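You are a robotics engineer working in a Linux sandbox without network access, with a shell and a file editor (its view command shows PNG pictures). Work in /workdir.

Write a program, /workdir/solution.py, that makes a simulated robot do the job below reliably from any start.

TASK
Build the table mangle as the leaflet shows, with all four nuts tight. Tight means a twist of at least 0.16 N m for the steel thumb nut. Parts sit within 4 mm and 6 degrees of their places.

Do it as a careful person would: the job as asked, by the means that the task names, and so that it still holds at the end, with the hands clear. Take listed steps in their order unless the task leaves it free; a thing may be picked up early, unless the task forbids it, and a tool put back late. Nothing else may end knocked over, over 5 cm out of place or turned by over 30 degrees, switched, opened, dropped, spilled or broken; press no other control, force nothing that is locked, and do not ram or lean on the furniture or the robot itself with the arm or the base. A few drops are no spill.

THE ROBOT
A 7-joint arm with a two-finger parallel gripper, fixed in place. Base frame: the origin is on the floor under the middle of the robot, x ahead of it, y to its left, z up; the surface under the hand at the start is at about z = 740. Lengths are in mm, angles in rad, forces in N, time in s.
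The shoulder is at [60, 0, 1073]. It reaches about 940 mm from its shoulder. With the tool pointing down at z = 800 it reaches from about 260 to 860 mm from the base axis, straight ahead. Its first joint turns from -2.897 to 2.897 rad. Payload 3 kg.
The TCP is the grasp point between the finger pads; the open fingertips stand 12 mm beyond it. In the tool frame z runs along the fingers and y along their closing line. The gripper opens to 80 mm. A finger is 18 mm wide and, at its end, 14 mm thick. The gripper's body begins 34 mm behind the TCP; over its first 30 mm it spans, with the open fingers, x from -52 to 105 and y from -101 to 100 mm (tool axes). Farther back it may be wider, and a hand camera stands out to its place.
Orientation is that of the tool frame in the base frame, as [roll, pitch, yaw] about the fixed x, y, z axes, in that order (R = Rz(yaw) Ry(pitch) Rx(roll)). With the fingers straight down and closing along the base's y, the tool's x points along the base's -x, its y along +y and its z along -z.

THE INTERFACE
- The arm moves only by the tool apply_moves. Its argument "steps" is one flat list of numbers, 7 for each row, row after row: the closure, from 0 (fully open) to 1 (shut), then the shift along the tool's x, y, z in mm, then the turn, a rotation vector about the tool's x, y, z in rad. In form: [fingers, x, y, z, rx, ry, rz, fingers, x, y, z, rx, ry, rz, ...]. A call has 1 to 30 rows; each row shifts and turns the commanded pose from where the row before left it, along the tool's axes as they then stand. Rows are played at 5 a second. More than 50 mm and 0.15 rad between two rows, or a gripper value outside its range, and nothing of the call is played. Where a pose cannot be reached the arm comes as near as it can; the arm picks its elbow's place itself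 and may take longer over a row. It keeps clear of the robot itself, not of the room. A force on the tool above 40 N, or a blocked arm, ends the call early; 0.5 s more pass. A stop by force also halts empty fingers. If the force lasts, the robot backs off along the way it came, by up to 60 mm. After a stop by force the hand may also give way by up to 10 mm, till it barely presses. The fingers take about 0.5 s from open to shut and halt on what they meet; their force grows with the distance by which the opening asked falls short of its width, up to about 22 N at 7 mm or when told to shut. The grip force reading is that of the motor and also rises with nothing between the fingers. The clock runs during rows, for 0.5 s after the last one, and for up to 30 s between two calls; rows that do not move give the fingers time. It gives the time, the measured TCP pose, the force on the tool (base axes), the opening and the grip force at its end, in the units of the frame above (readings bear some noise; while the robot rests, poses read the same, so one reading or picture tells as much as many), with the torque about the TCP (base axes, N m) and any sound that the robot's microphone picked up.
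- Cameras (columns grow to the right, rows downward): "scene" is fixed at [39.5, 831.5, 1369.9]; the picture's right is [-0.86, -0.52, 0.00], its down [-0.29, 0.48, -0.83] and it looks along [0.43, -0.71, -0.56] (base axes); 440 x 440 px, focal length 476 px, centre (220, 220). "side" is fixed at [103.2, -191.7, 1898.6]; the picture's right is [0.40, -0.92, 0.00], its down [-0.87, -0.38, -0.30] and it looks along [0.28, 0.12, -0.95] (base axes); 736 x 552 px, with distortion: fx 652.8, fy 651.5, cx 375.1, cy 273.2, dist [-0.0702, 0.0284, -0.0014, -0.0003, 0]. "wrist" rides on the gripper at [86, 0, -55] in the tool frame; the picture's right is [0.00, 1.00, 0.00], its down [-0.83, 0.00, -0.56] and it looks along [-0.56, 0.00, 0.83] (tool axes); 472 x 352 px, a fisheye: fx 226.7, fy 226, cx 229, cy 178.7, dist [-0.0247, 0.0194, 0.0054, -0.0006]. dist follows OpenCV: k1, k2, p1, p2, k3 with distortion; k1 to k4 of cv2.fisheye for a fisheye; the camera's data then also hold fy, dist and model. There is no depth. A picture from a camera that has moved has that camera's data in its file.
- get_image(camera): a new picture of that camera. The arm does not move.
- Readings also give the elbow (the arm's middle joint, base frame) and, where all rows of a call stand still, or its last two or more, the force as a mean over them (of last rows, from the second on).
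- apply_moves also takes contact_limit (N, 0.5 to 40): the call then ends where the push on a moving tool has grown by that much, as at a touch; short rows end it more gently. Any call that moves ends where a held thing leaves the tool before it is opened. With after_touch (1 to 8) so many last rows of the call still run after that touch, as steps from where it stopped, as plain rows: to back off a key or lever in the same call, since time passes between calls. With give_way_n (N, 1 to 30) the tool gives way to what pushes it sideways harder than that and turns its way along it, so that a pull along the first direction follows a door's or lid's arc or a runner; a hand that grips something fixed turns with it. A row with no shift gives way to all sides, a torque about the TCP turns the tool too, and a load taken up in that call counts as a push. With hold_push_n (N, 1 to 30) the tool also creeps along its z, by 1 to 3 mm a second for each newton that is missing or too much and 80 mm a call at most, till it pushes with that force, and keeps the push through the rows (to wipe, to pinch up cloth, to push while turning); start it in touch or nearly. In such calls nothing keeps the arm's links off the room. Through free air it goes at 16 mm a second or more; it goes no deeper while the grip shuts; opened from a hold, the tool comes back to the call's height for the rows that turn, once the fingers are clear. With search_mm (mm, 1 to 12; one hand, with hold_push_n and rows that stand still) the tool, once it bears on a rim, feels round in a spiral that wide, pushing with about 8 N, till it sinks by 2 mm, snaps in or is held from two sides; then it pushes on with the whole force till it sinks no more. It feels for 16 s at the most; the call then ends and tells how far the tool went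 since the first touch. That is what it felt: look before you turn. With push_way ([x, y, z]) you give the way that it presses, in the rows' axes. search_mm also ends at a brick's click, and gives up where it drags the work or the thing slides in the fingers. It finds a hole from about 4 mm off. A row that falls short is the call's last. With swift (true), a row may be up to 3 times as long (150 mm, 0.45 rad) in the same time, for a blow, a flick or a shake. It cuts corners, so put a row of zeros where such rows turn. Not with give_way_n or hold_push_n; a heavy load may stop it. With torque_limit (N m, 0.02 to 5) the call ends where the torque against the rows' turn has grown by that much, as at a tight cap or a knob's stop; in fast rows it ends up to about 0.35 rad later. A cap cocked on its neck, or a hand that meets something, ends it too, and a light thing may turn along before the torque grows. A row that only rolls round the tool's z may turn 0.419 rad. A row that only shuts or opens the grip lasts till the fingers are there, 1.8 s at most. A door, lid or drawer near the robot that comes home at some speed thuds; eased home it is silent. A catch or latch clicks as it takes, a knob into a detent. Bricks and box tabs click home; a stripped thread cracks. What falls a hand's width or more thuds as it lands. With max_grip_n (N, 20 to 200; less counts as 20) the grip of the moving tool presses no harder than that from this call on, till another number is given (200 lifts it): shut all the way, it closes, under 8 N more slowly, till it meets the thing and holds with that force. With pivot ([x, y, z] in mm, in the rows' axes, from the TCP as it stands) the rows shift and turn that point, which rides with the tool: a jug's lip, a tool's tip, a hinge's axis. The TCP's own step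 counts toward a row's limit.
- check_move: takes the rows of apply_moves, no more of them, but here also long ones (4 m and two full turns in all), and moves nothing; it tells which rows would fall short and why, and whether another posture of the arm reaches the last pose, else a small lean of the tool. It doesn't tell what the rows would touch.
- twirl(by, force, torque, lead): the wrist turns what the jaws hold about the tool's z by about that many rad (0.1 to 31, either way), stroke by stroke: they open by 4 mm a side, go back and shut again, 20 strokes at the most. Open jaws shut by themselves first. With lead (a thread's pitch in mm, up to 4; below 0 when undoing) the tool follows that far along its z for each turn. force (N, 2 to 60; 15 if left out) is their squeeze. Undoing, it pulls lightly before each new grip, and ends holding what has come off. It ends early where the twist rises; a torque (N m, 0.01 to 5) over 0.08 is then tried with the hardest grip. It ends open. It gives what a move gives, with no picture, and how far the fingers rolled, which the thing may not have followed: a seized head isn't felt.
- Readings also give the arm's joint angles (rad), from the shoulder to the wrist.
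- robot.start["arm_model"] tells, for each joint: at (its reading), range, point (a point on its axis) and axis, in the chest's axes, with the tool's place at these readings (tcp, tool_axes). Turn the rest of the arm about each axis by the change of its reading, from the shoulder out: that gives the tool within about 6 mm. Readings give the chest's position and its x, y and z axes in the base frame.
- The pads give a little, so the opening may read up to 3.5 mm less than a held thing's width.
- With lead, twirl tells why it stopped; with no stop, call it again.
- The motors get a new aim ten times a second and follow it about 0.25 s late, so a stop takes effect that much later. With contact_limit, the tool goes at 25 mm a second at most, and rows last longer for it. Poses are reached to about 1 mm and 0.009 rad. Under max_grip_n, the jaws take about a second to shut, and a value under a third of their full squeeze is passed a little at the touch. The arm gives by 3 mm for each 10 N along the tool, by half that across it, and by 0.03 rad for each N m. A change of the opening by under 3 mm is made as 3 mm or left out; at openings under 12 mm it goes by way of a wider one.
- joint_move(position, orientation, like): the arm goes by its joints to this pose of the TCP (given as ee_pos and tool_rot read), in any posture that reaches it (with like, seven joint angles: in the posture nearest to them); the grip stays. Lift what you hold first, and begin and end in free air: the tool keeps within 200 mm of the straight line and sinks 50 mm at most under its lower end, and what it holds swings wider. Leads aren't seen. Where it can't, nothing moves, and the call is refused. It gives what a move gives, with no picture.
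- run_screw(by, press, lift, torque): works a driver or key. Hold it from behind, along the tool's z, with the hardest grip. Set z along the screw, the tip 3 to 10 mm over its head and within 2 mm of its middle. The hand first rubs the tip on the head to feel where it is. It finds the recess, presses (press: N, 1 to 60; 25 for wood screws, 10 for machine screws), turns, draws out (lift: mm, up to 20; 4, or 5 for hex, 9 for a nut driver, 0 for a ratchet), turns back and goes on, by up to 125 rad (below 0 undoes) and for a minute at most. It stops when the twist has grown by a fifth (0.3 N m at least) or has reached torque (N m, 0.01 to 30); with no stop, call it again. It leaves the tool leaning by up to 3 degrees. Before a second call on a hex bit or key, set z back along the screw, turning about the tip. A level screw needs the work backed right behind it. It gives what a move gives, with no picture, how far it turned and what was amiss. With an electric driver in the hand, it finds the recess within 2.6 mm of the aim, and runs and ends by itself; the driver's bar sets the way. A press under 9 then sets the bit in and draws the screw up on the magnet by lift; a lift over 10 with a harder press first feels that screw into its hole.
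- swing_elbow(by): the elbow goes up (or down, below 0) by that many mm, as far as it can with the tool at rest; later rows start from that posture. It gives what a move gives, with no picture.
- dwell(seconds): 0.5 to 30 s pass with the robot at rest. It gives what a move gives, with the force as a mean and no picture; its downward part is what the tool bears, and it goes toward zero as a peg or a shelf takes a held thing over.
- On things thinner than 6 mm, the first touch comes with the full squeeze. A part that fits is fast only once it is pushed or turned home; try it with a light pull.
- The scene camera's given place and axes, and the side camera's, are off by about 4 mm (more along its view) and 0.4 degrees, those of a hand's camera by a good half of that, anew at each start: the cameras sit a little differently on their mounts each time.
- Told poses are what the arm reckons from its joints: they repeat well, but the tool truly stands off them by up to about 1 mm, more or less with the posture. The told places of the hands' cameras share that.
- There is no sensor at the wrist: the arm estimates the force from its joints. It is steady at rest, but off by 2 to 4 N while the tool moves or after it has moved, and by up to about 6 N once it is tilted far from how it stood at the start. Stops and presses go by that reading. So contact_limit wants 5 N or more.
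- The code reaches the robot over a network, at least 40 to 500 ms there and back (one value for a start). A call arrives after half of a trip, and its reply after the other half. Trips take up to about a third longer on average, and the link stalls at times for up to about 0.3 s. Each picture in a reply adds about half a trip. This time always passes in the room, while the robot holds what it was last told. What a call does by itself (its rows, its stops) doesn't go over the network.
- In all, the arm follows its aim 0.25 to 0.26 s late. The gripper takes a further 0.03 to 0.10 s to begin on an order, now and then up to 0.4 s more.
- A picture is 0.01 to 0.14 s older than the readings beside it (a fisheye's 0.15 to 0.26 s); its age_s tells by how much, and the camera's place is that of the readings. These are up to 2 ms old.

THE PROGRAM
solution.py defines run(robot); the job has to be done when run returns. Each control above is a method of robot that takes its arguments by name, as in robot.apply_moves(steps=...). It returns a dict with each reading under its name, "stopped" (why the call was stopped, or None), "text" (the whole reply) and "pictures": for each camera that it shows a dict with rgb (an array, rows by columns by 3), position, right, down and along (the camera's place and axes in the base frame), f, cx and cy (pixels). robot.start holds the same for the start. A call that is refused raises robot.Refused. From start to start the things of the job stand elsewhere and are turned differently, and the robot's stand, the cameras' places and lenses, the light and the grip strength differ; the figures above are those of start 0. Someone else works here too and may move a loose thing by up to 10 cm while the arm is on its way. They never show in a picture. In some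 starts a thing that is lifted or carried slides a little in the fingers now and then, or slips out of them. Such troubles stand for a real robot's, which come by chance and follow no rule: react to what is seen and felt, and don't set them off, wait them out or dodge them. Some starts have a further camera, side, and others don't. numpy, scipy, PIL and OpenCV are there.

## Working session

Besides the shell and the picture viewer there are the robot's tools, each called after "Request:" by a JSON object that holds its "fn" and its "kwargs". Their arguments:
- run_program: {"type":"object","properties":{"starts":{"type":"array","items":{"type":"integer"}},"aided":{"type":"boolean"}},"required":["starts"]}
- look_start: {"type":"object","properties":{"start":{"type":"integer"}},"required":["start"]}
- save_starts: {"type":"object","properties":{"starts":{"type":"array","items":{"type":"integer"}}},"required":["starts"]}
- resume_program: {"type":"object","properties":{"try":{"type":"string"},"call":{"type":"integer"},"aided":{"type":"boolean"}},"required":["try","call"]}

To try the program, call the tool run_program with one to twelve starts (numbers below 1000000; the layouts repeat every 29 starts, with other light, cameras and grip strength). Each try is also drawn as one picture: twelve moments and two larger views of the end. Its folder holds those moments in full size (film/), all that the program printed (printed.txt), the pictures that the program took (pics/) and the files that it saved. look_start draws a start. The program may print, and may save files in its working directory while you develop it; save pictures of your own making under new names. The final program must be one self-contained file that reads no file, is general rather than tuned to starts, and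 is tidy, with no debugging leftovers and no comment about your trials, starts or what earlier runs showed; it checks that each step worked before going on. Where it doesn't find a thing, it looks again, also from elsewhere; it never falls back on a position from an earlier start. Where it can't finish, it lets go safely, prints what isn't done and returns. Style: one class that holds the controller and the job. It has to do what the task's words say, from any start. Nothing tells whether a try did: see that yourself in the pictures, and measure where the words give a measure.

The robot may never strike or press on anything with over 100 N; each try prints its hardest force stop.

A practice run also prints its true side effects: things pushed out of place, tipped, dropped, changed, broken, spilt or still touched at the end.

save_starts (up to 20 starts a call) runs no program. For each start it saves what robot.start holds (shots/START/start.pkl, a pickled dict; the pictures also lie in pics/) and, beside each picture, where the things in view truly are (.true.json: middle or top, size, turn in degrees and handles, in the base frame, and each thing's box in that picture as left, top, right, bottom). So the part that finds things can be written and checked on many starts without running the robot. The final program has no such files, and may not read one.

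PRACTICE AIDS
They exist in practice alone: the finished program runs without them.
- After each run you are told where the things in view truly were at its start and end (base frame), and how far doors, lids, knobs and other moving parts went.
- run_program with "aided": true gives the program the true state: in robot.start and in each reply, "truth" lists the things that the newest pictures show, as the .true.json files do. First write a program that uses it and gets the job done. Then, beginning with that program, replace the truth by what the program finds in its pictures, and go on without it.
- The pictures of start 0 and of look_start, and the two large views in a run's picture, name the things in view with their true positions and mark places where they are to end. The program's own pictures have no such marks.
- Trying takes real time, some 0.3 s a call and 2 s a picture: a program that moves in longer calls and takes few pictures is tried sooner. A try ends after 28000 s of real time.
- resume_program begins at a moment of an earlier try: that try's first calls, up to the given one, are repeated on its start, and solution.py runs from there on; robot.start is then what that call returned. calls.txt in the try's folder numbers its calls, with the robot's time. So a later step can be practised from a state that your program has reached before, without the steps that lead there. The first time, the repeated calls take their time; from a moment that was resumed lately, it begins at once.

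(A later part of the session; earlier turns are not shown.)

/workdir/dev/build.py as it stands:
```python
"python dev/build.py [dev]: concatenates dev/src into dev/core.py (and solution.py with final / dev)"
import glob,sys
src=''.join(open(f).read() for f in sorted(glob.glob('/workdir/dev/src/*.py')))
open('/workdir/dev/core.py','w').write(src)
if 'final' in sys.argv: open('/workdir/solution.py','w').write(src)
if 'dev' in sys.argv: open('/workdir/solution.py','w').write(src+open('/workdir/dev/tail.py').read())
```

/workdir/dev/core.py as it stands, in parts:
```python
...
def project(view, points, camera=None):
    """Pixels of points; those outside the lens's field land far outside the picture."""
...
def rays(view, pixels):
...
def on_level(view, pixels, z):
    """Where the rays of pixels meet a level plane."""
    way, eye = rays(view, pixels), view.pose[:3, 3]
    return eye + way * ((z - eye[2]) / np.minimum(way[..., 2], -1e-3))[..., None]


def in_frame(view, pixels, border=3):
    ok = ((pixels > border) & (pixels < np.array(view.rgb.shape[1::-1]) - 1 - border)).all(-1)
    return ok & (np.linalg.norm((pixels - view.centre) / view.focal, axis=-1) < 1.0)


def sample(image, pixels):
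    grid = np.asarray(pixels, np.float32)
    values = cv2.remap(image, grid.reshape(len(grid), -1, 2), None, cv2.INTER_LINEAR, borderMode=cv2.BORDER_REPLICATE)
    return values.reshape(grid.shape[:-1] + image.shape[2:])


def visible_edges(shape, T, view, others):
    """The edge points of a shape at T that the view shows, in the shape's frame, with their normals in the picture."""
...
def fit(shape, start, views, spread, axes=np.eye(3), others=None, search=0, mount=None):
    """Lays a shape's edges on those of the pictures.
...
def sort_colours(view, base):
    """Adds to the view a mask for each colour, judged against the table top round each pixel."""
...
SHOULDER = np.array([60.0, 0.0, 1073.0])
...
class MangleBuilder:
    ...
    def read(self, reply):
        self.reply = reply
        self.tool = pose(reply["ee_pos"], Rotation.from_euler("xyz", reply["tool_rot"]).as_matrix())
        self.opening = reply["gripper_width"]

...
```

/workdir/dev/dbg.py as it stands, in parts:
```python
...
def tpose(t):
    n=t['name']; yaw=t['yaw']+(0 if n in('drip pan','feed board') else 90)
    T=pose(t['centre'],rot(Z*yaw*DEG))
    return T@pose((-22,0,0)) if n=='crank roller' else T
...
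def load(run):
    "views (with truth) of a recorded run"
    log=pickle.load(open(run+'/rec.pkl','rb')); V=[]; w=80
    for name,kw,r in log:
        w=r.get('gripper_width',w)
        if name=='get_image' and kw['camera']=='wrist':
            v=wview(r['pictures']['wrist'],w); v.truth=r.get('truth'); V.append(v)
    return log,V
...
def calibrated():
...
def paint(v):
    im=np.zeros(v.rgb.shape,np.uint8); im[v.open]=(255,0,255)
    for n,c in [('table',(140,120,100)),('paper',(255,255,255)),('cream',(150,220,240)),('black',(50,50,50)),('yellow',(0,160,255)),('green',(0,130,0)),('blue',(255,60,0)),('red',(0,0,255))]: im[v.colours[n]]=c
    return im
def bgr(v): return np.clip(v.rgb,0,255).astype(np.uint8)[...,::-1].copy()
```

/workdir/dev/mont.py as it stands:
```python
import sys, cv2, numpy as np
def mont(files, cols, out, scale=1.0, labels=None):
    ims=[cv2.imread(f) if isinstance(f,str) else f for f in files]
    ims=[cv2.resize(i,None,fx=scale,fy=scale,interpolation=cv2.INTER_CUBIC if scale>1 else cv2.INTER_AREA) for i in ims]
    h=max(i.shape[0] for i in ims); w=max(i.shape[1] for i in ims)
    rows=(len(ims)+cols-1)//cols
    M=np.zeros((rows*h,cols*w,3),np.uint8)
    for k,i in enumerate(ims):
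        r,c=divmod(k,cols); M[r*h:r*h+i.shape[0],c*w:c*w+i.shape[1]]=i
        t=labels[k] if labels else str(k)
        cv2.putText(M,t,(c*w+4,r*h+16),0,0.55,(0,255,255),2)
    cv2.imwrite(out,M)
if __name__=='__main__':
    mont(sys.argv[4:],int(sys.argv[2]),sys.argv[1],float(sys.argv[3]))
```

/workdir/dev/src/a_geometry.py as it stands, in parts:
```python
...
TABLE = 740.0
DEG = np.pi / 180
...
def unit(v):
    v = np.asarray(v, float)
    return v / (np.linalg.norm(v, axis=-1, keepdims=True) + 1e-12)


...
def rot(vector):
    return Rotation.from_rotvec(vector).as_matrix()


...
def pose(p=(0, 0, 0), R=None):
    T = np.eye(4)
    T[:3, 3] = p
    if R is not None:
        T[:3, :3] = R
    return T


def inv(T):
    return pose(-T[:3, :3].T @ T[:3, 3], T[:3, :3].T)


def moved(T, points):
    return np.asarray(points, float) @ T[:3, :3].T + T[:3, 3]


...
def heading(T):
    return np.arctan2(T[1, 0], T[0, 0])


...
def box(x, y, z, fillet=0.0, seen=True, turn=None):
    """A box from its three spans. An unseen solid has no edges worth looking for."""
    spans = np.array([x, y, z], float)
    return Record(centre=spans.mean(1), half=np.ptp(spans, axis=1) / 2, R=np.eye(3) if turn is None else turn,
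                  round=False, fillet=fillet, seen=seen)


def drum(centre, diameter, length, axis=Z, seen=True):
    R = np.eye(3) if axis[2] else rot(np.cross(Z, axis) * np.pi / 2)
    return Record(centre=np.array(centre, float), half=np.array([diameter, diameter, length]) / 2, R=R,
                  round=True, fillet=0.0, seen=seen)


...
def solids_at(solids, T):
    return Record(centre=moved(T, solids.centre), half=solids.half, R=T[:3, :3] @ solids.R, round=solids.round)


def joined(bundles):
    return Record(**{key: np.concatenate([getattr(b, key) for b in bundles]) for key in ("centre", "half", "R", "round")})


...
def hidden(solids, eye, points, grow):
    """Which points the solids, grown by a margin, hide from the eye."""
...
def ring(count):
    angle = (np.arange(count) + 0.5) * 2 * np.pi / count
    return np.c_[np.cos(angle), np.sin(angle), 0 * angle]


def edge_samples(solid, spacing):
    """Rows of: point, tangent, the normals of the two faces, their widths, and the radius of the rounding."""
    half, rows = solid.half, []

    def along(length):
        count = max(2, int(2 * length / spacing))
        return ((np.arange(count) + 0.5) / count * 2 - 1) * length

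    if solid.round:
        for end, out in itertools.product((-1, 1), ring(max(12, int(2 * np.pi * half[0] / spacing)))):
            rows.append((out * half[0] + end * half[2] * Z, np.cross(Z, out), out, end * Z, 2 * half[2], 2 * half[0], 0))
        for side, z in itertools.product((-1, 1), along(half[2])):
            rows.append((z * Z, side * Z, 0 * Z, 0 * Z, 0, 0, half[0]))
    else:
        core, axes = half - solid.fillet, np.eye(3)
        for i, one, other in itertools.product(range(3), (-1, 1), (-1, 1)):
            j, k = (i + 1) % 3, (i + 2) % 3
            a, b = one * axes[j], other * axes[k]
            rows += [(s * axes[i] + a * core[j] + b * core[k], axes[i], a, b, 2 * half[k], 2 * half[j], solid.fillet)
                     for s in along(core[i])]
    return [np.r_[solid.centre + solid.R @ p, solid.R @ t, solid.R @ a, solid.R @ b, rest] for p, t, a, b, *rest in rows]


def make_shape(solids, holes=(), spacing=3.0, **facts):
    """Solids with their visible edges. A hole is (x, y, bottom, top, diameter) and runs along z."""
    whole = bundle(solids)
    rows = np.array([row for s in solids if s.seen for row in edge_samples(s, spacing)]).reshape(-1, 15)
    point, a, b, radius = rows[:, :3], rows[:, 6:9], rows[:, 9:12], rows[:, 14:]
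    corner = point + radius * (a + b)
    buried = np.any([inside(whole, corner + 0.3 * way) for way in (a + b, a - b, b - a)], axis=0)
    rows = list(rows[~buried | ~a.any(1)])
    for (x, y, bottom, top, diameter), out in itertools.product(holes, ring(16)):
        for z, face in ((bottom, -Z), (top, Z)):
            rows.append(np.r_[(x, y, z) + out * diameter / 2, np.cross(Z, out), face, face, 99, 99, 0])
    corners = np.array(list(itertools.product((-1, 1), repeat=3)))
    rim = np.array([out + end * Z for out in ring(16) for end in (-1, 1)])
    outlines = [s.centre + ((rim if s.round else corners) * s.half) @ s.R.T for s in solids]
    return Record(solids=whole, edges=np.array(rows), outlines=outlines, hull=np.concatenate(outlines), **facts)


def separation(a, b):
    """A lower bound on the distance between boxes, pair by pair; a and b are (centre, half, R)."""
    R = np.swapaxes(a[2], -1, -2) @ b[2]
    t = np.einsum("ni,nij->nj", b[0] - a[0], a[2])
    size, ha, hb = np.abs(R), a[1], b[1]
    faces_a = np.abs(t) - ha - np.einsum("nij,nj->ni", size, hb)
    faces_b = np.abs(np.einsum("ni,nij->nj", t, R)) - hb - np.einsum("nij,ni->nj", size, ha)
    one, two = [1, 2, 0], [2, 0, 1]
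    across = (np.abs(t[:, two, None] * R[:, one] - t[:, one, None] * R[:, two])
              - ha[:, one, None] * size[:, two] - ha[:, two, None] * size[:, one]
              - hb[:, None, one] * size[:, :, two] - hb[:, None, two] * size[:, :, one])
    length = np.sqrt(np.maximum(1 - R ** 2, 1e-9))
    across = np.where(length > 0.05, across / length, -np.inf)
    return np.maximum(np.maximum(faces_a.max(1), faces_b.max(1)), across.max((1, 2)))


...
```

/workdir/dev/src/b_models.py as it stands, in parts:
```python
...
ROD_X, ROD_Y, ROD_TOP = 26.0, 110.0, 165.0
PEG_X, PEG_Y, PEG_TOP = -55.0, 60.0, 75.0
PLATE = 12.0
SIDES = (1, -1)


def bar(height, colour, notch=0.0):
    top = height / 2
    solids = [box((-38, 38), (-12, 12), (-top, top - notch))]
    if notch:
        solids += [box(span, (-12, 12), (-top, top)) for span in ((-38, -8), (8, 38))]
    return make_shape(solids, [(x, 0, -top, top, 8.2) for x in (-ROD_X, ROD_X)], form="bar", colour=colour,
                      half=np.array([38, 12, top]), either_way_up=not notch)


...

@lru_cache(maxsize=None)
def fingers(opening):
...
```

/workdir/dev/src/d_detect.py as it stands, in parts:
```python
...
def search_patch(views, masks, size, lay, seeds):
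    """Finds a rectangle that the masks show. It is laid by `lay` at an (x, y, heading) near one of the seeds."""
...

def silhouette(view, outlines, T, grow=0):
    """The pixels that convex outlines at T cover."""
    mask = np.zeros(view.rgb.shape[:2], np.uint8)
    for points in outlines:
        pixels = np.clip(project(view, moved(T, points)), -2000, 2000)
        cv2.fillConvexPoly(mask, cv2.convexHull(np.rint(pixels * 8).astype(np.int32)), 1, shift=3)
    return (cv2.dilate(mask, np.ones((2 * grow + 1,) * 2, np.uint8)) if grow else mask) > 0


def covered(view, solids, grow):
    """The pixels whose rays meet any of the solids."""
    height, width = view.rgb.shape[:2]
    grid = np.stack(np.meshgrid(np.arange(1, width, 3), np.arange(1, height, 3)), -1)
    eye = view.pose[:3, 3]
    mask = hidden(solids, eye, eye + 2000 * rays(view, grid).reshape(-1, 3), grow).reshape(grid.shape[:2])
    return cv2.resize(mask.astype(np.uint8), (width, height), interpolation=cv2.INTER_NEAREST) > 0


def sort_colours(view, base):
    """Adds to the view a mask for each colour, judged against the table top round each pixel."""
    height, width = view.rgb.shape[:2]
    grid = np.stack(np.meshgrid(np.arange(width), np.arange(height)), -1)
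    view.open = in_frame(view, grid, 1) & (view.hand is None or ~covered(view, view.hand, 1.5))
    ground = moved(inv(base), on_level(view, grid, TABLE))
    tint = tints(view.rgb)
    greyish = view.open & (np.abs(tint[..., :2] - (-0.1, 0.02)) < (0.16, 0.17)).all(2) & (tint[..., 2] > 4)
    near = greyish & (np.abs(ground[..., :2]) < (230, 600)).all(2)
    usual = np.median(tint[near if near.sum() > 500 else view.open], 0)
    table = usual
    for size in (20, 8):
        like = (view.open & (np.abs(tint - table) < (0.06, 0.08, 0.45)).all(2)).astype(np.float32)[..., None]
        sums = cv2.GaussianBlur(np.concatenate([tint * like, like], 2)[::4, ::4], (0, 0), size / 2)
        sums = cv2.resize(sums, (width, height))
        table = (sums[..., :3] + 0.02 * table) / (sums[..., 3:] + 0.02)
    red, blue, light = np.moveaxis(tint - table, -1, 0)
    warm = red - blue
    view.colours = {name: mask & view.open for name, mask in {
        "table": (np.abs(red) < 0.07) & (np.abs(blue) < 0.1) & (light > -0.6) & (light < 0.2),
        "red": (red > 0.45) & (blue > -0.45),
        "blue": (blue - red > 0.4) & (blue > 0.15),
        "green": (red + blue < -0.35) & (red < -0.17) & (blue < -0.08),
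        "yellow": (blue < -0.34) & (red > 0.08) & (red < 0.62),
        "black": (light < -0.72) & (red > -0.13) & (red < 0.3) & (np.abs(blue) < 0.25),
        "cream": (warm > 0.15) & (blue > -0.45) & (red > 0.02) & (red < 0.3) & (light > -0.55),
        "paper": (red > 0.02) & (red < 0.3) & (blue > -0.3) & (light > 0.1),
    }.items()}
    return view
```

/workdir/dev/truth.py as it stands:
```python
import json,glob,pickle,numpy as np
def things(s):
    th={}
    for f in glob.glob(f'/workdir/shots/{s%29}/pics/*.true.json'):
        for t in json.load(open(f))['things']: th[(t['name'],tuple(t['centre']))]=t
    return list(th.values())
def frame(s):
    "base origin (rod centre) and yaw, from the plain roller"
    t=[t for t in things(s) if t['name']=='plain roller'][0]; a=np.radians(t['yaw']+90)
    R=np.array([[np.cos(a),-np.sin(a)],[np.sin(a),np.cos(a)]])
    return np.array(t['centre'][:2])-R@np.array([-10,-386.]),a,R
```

View /workdir/view/b.png

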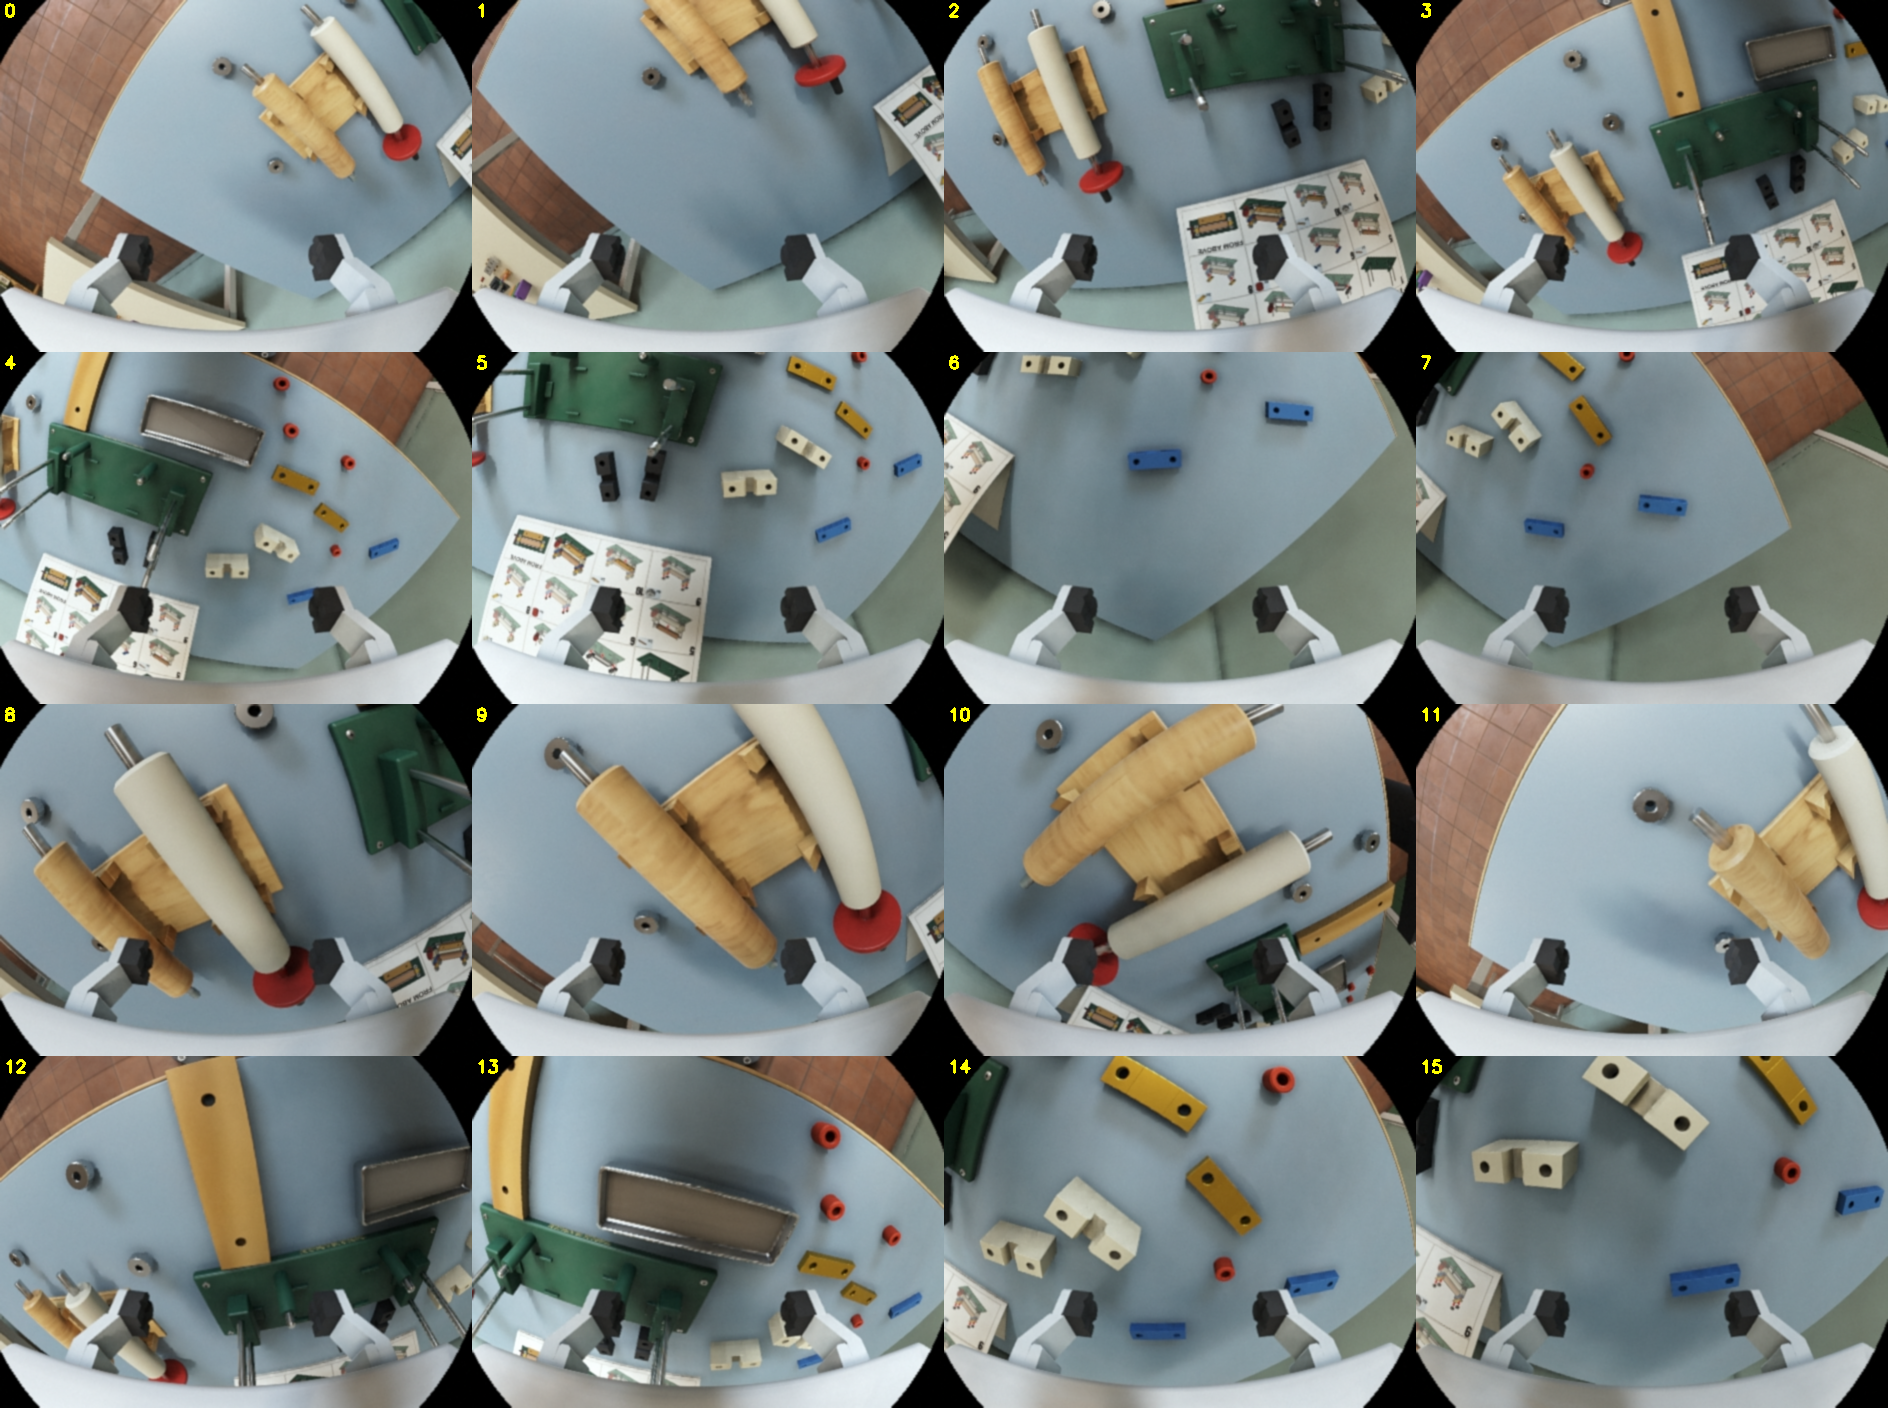

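View /workdir/view/a.png

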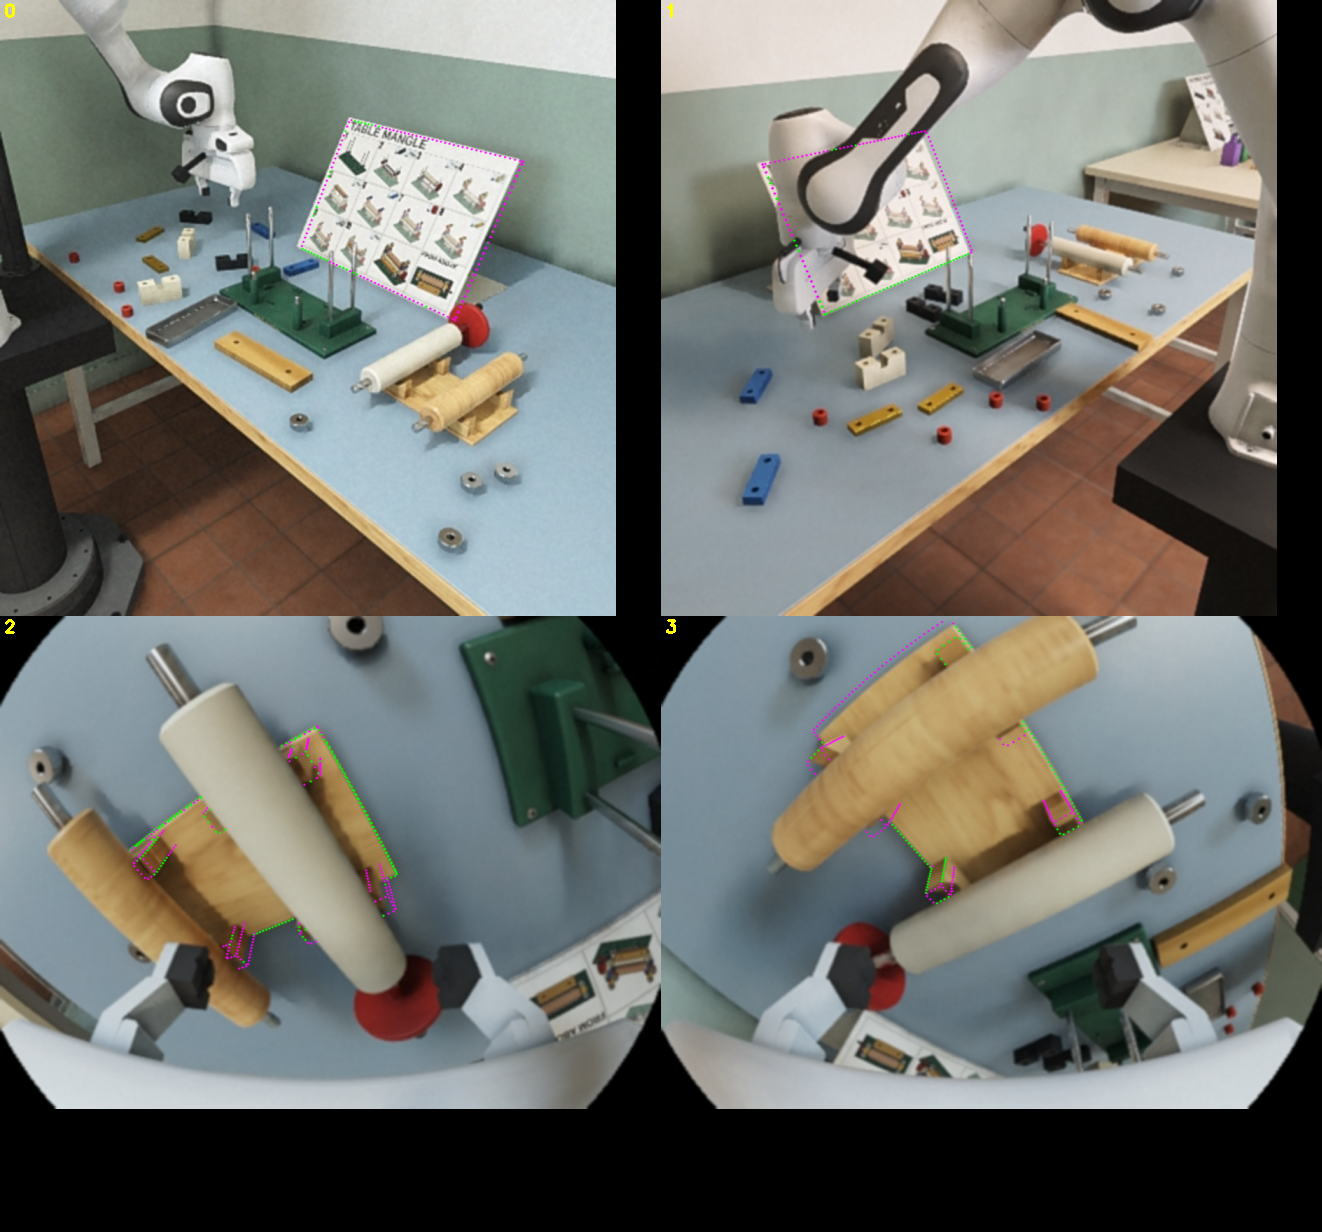

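```bash
cd /workdir; cat > dev/mkcache.py <<'E'
from dbg import *
D=calibrated(); out=[]
for s,V,B,log in D:
    for v in V: sort_colours(v,B)
    out.append((s,V,B,log[0][2]))
pickle.dump(out,open('/tmp/cal.pkl','wb'))
E
python dev/mkcache.py; cat > dev/t7.py <<'E'
from dbg import *
D=pickle.load(open('/tmp/cal.pkl','rb')); ims=[]
for s,V,B,st in D:
    v=V[-5]; t=V[16]
    for w in (t,v):
        ims+=[bgr(w)[:260,60:400],paint(w)[:260,60:400]]
mont(ims[:24],6,'view/a.png',0.9)
E
python dev/t7.py
```

```text
(no output)
```

View /workdir/view/a.png

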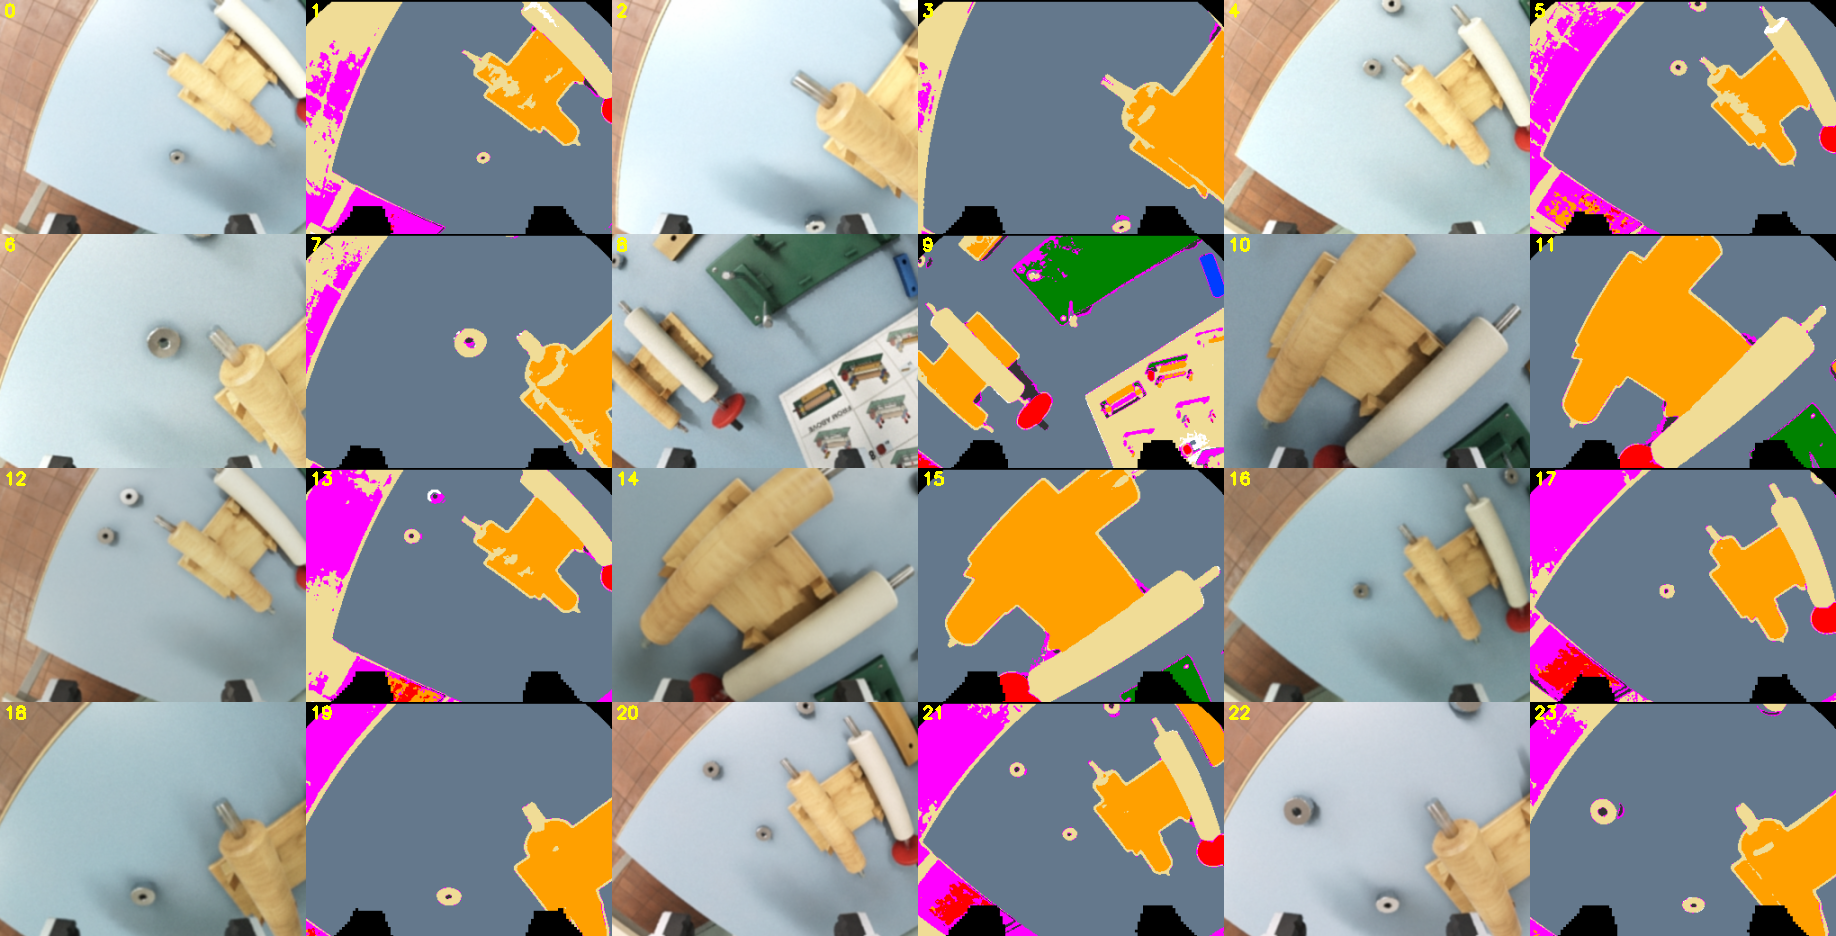

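```bash
cd /workdir; python - <<'E'
import re
p='dev/src/b_models.py'; s=open(p).read()
a=s.index('def bar('); b=s.index('@lru_cache')
s=s[:a]+'''def rests(*ways):
    """The poses in which a part may lie on the table, from their turns and heights."""
    return [pose((0, 0, TABLE + height), rot(np.multiply(turn, DEG))) for turn, height in ways]


def block(solids, holes, half, colour, form, either_way_up, ways):
    return make_shape(solids, holes, form=form, colour=colour, half=np.array(half, float), body=CORNERS * half,
                      either_way_up=either_way_up, rests=rests((0 * Z, half[2]), *ways))


def bar(height, colour, notch=0.0):
    top = height / 2
    solids = [box((-38, 38), (-12, 12), (-top, top - notch))]
    ways = [(90 * X, 12)]
    if notch:
        solids += [box(span, (-12, 12), (-top, top)) for span in ((-38, -8), (8, 38))]
        ways += [(180 * X, top), (90 * Y, 38)]
    return block(solids, [(x, 0, -top, top, 8.2) for x in (-ROD_X, ROD_X)], (38, 12, top), colour, "bar", not notch, ways)


def collar(diameter, height, bore, colour):
    half = np.array([diameter, diameter, height]) / 2
    body = (RIMS[RIMS[:, 2] > 0] if colour == "steel" else RIMS) * half  # a steel flank only mirrors the table
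    return make_shape([drum((0, 0, 0), diameter, height)], [(0, 0, -half[2], half[2], bore)], 2.0, form="collar", colour=colour,
                      half=half, body=body, either_way_up=True, rests=rests((0 * Z, half[2]), (90 * X, half[0])))


def roller(colour, on_table, *crank):
    half = np.array([95.0, 20, 20])
    return make_shape([drum((0, 0, 0), 40, 190, X), drum((0, 0, 0), 11.8, 255, X), *crank], form="roller", colour=colour,
                      half=half, body=RIMS[:, ::-1] * half, either_way_up=True, rests=rests((0 * Z, RACK_HEIGHT), on_table))


def base_shape():
    solids = [box((-74.6, 49.6), (-149.3, 149.3), (0, PLATE + 0.5), fillet=3)]
    for y in SIDES:
        solids.append(box((-40, 40), (y * ROD_Y - 12, y * ROD_Y + 12), (0, 40), fillet=2))
        solids += [drum((x * ROD_X, y * ROD_Y, (40 + ROD_TOP) / 2), 7.4, ROD_TOP - 40) for x in SIDES]
        solids += [drum((PEG_X, y * PEG_Y, 37), 16, 50), drum((PEG_X, y * PEG_Y, PEG_TOP - 7), 8, 14)]
        solids += [box((x * 34 - 2, x * 34 + 2), (y * 43 - 10, y * 43 + 10), (PLATE, PLATE + 6), seen=False) for x in SIDES]
    return make_shape(solids, spacing=5.0, form="fixture", colour="green")


def rack_shape():
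    """The rollers' rack, in the frame of the crank roller lying in it."""
    solids = [box((-55, 55), (-152, 36), (-RACK_HEIGHT, 6 - RACK_HEIGHT))]
    solids += [box((x * 39, x * 53), (y - 31, y + 31), (-RACK_HEIGHT, -3), seen=False) for x in SIDES for y in (0, -110)]
    return make_shape(solids, form="fixture", colour="yellow")


def leaflet_shape():
    """The leaflet on its stand, from the middle of its foot."""
    sheet = box((0, LEAFLET[0]), (-LEAFLET[1] / 2, LEAFLET[1] / 2), (-2, 0), turn=LEAFLET_LEAN)
    sheet.centre = LEAFLET_LEAN @ sheet.centre
    return make_shape([sheet, box((100, 190), (-200, 200), (0, 170), seen=False)], spacing=10.0, form="fixture", colour="paper")


SHAPES = {
    "base": base_shape(),
    "rack": rack_shape(),
    "leaflet": leaflet_shape(),
    "crank roller": roller("cream", (-4.3 * Y, 27), drum((141, 0, 0), 75, 12, X), drum((159, 0, 0), 64, 26, X, seen=False)),
    "plain roller": roller("yellow", (0 * Z, 20)),
    "feed board": block([box((-90, 90), (-24, 24), (-7, 7))], [(x, 0, -7, 7, 8.4) for x in (-PEG_Y, PEG_Y)],
                        (90, 24, 7), "yellow", "board", True, []),
    "drip pan": block([box((-85, 85), (-30, 30), (-9, 9))], [], (85, 30, 9), "steel", "pan", False, []),
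    "pressure pad": bar(14, "blue"),
    "brass bridge": bar(10, "yellow"),
    "red buffer": collar(19.6, 17.6, 8.2, "red"),
    "cream bearing": bar(40, "cream", notch=13),
    "black bearing": bar(24, "black", notch=12),
    "thumb nut": collar(26, 14, 8.5, "steel"),
}


'''+s[b:]
s=s.replace('SIDES = (1, -1)\n','SIDES = (1, -1)\nRACK_HEIGHT = 44.0\nLEAFLET, LEAFLET_LEAN = (297.0, 423.0), rot(Y * -61.6 * DEG)\n')
open(p,'w').write(s)
p='dev/src/a_geometry.py'; s=open(p).read()
a=s.index('    corners = np.array(list(itertools.product((-1, 1), repeat=3)))'); b=s.index('def separation')
s=s[:a]+'''    hull = np.concatenate([s.centre + ((RIMS if s.round else CORNERS) * s.half) @ s.R.T for s in solids])
    return Record(solids=whole, edges=np.array(rows), hull=hull, **facts)


'''+s[b:]
s=s.replace('''def edge_samples(''','''CORNERS = np.array(list(itertools.product((-1.0, 1.0), repeat=3)))
RIMS = np.array([out + end * Z for out in ring(16) for end in (-1, 1)])


def edge_samples(''')
open(p,'w').write(s)
p='dev/src/d_detect.py'; s=open(p).read()
a=s.index('def silhouette'); b=s.index('def sort_colours')
s=s[:a]+'''def covered(view, solids, grow):
    """The pixels whose rays meet any of the solids."""
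    height, width = view.rgb.shape[:2]
    eye, ways = view.pose[:3, 3], view.fan @ view.pose[:3, :3].T
    distance = np.linalg.norm(solids.centre - eye, axis=1)
    cone = np.arcsin(np.minimum((np.linalg.norm(solids.half, axis=1) + 2 * grow) / distance, 1))
    mask = (ways @ unit(solids.centre - eye).T > np.where(cone < 1.5, np.cos(cone), -1)).any(2)
    mask[mask] = hidden(solids, eye, eye + 2000 * ways[mask], grow)
    return cv2.resize(mask.astype(np.uint8), (width, height), interpolation=cv2.INTER_NEAREST) > 0


'''+s[b:]
s=s.replace('''    view.open = in_frame''','''    view.fan = rays(view, grid[::2, ::2] + 0.5) @ view.pose[:3, :3]
    view.open = in_frame''')
s=s.replace('''    }.items()}
    return view
''','''    }.items()}
    view.colours["steel"] = view.open & ~np.any([view.colours[c] for c in ("table", "red", "blue", "green", "yellow")], 0)
    view.shades = {}
    return view


def solids_of(things):
    return joined([solids_at(SHAPES[thing.kind].solids, thing.pose) for thing in things])


def evidence(view, colour, known):
    """+1 where the view shows the colour and no known thing accounts for it, -1 where it shows open ground, else 0."""
    shown, blank = view.colours[colour], ~view.open
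    for thing in known:
        key = thing.kind, thing.pose.tobytes()
        if key not in view.shades:
            view.shades[key] = covered(view, solids_of([thing]), 6 if thing.kind == "leaflet" else 2)
        alike = (colour == SHAPES[thing.kind].colour or thing.kind in ("leaflet", "crank roller")
                 or colour in ("steel", "cream", "black") and thing.kind != "base")
        blank = blank | view.shades[key] & (alike | ~shown)
    return np.where(blank, 0, np.where(shown, 1, -1)).astype(np.float32)


def outline_match(shape, poses, views, images):
    """For each pose: how well its outline bounds the evidence, from -2 to 1, and how many whole views that rests on."""
    total, sighted = np.zeros((2, len(poses)))
    body = shape.body @ np.swapaxes(poses[:, :3, :3], 1, 2) + poses[:, None, :3, 3]
    for view, image in zip(views, images):
        which = np.flatnonzero(np.linalg.norm((project(view, poses[:, :3, 3]) - view.centre) / view.focal, axis=1) < 1.15)
        if not len(which):
            continue
        corners = body[which] - view.pose[:3, 3]
        sight = unit(corners.mean(1))
        right = unit(np.cross(view.pose[:3, 1], sight))
        flat = corners @ np.stack([right, np.cross(sight, right), sight], -1)
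        outermost = np.argmax(flat[..., :2] / np.maximum(flat[..., 2:], 1) @ ring(12)[:, :2].T, axis=1)
        polygon = np.take_along_axis(corners, outermost[..., None], 1)
        side = np.roll(polygon, -1, 1) - polygon
        out = np.cross(side, sight[:, None])
        length = np.linalg.norm(out, axis=2)[..., None]
        points = (polygon + view.pose[:3, 3])[:, :, None] + side[:, :, None] * np.array([[0.17], [0.5], [0.83]])
        inner, outer = (project(view, points + depth * unit(out)[:, :, None]) for depth in (-3, 3.5))
        inner, outer = (sample(image, p) * in_frame(view, p, 0) for p in (inner, outer))
        share = length / (3 * length.sum(1, keepdims=True) + 1e-9)
        total[which] += (share * (inner - np.maximum(outer, 0))).sum((1, 2))
        sighted[which] += (share * np.abs(inner)).sum((1, 2))
    return total / (sighted + 0.15), sighted


def guess_pose(shape, rest, views, images, seeds, spread):
    """The pose whose outline best bounds the evidence. Seeds and spread are shifts and turns of the resting pose."""
    draws = np.random.default_rng(0)
    for width in (1, 0.6, 0.3, 0.15, 0):
        poses = np.tile(rest, (len(seeds), 1, 1))
        poses[:, :3, :3] = rot(seeds[:, 3:] * Z) @ rot(seeds[:, 3:] * (1, 1, 0)) @ rest[:3, :3]
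        poses[:, :3, 3] += seeds[:, :3]
        match, sighted = outline_match(shape, poses, views, images)
        order = np.argsort(-match * (1 - 0.3 / (1 + sighted)))[:8]
        seeds = np.r_[seeds[order], np.repeat(seeds[order], 20, 0) + draws.normal(0, width, (160, 6)) * spread]
    return poses[order[0]], match[order[0]]


def best_views(shape, T, views, others, count=4):
    """The views that show most of a shape, and show it largest."""
    worth = [visible_edges(shape, T, view, others).weight.sum() / np.linalg.norm(view.pose[:3, 3] - T[:3, 3]) for view in views]
    return [views[i] for i in np.argsort(worth)[::-1][:count] if worth[i] > 0]


def refine(kind, T, views, known, tumbled=False):
    """Fits a loose part's edges near T."""
    shape, others = SHAPES[kind], solids_of(known)
    loose = tumbled or shape.form == "roller"
    spread = (3, 3, 2 if loose else 0.5, 0.06 if tumbled else 0, 0.06 if tumbled else 0, 2.5 / shape.half[0])
    return fit(shape, T, best_views(shape, T, views, others), spread, others=others, search=5)


def find_part(kind, views, known):
    """The likeliest part of this kind that the views show besides the known things, or None."""
    shape, draws = SHAPES[kind], np.random.default_rng(0)
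    images = [evidence(view, shape.colour, known) for view in views]
    spots = []
    for view, image in zip(views, images):
        count, labels, stats, _ = cv2.connectedComponentsWithStats(cv2.erode((image > 0).astype(np.uint8), np.ones((2, 2))))
        for label in np.flatnonzero(stats[1:, cv2.CC_STAT_AREA] >= 10) + 1:
            points = on_level(view, draws.permutation(np.argwhere(labels == label))[:24, ::-1], shape.rests[0][2, 3])
            reach = np.linalg.norm(points - view.pose[:3, 3], axis=1)
            area = stats[label, cv2.CC_STAT_AREA] * (np.median(reach) / view.focal[0]) ** 2
            if area > 0.4 * shape.half[0] * shape.half[1]:
                spots += list(points[(reach < 650) & (np.linalg.norm((points - SHOULDER)[:, :2], axis=1) < 1000), :2])
    if not spots:
        return None
    spread = np.array([0.15 * shape.half[0] + 3] * 2 + [0, 0, 0, 0.2])
    seeds = np.zeros((min(8 * len(spots), 1500), 6))
    seeds[:, :2], seeds[:, 5] = np.resize(draws.permutation(spots), (len(seeds), 2)), draws.uniform(0, 2 * np.pi, len(seeds))
    found = []
    for rest in shape.rests:
        T, match = guess_pose(shape, rest, views, images, seeds, spread)
        for turn in (0, np.pi) if kind == "crank roller" or kind.endswith("bearing") else (0,):
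            result = refine(kind, pose(T[:3, 3], rot(Z * turn) @ T[:3, :3]), views, known)
            result.match = outline_match(shape, result.pose[None], views, images)[0][0]
            found.append(result)
    return sorted(found, key=lambda result: -result.score - result.match)
''')
open(p,'w').write(s)
E
cat > dev/t8.py <<'E'
from dbg import *
D=pickle.load(open('/tmp/cal.pkl','rb'))
N={'crank roller':1,'plain roller':1,'feed board':1,'drip pan':1,'pressure pad':2,'brass bridge':2,'red buffer':4,'cream bearing':2,'black bearing':2,'thumb nut':4}
def leaflet(vs,B):
    g=np.random.default_rng(0); P=moved(B,g.uniform((80,-400,0),(400,400,0),(1500,3))); seeds=np.c_[P[:,:2],heading(B)+g.uniform(-.6,.6,1500)]
    T,m=search_patch(vs,[v.colours['paper'] for v in vs],LEAFLET,pose((0,0,TABLE),LEAFLET_LEAN)@pose((148.5,0,0)),seeds)
    return fit(SHAPES['leaflet'],T,vs,(10,10,0,0,0,.03),search=12)
res=[]
for k in map(int,sys.argv[1:]):
    s,V,B,st=D[k]; t0=time.time()
    vs=[v for v in V if v.tool[2,3]>995]
    for v in vs: sort_colours(v,B)
    known=[Record(kind='base',pose=B),Record(kind='leaflet',pose=leaflet(vs,B).pose)]
    print('start',s,len(vs),'views')
    for kind,n in N.items():
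        for i in range(n+1):
            t=time.time(); f=find_part(kind,vs,known)
            if not f: print('  ',kind,'none'); continue
            r=f[0]; tr=[tpose(t) for t in TR.things(s) if t['name']==kind]
            e=min([r.pose[:3,3]-T[:3,3] for T in tr],key=np.linalg.norm) if tr else (inv(B)@r.pose)[:3,3]
            print('  ','%-14s'%kind,'EXTRA' if i==n else '     ',e.round(1),'up %.1f'%r.pose[2,2],'n %d'%r.count,' '.join('%.2f/%.2f'%(q.score,q.match) for q in f[:4]),'%.1fs'%(time.time()-t))
            if i<n: known.append(Record(kind=kind,pose=r.pose))
            if kind=='crank roller' and i==0: known.append(Record(kind='rack',pose=r.pose)) if 0 else None
        if kind=='plain roller': known.append(Record(kind='rack',pose=known[2].pose))
    print(time.time()-t0)
    pickle.dump(known,open('/tmp/known%d.pkl'%k,'wb'))
E
python dev/mkcache.py; python dev/t8.py 7
```

```text
start 201 9 views
   crank roller         [1.2 1.3 0.5] up 1.0 n 1002 0.76/0.91 0.77/0.88 0.00/-0.13 0.05/-0.20 1.4s
   crank roller   EXTRA [ -63.7 1028.2  -18.8] up 1.0 n 677 0.25/0.13 0.20/0.14 0.20/0.13 0.17/0.14 1.0s
   plain roller         [ 0.4  1.  -0.1] up 1.0 n 646 0.72/0.54 0.41/0.61 0.6s
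   plain roller   EXTRA [-126.6  302.3  -26.7] up 1.0 n 407 0.44/0.55 0.24/0.53 0.5s
   feed board           [ 2.1  1.6 -0.2] up 1.0 n 324 0.83/0.91 0.3s
   feed board     EXTRA [-259.6  654.1    0. ] up 1.0 n 82 0.19/0.02 0.2s
   drip pan             [-152.8 -316.9    0. ] up 1.0 n 81 0.36/0.43 0.3s
   drip pan       EXTRA [ 84.  672.4   0.2] up 1.0 n 511 0.33/0.32 0.4s
   pressure pad         [0.8 1.8 0.3] up 1.0 n 396 0.85/0.96 0.49/0.61 0.6s
   pressure pad         [0.4 0.3 0.4] up 1.0 n 371 0.79/0.93 0.45/0.63 0.4s
   pressure pad none
   brass bridge         [ 1.6  0.5 -0.1] up 1.0 n 290 0.83/0.96 0.02/0.78 0.4s
   brass bridge         [ 0.7  1.1 -0.1] up 1.0 n 299 0.83/0.95 0.04/0.52 0.3s
   brass bridge   EXTRA [-232.3   62.     0. ] up 1.0 n 57 0.04/0.80 0.03/0.81 0.2s
   red buffer           [ 0.2  1.  -0.3] up 1.0 n 204 0.69/0.92 0.52/0.96 0.5s
   red buffer           [ 1.3  0.7 -0.2] up 1.0 n 65 0.70/0.91 0.60/0.90 0.3s
   red buffer           [ 0.7  0.7 -0.2] up 1.0 n 59 0.73/0.89 0.65/0.89 0.3s
   red buffer           [ 2.2  0.1 -0.2] up 1.0 n 41 0.82/0.87 0.74/0.87 0.3s
   red buffer     EXTRA [-194.   148.     0.8] up 0.0 n 58 0.07/0.75 0.06/0.76 0.3s
   cream bearing        [0.7 1.3 1. ] up 1.0 n 605 0.80/0.86 0.80/0.86 0.78/0.86 0.78/0.86 2.5s
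   cream bearing        [-114.9 -149.4   17.9] up 0.0 n 354 0.24/0.71 0.19/0.69 0.13/0.70 0.13/0.70 1.9s
   cream bearing  EXTRA [1.2 1.4 1.1] up 1.0 n 673 0.81/0.80 0.81/0.80 0.75/0.80 0.75/0.80 1.8s
   black bearing        [0.7 2.4 0.2] up -1.0 n 584 0.77/0.78 0.77/0.78 0.77/0.77 0.77/0.77 1.9s
   black bearing        [2.1 1.9 0.3] up 1.0 n 562 0.68/0.85 0.68/0.85 0.71/0.80 0.71/0.80 2.6s
   black bearing  EXTRA [ -97.8 -322.4    0. ] up 1.0 n 95 0.33/0.29 0.34/0.27 0.26/0.29 0.20/0.29 2.3s
   thumb nut            [  12.7 -470.3    7.2] up 1.0 n 213 0.67/0.82 0.32/-0.10 0.9s
   thumb nut            [-102.5 -197.7    7. ] up 1.0 n 172 0.61/0.80 0.13/0.48 0.7s
   thumb nut            [-154.9 -405.8    7.1] up 1.0 n 121 0.61/0.79 0.19/0.36 0.6s
   thumb nut            [ 322.6 -176.1   13.1] up 0.0 n 103 0.25/0.80 0.28/0.63 0.6s
   thumb nut      EXTRA [-52.8 136.1   7. ] up 1.0 n 175 0.28/0.62 0.14/0.77 0.6s
27.422536611557007
```

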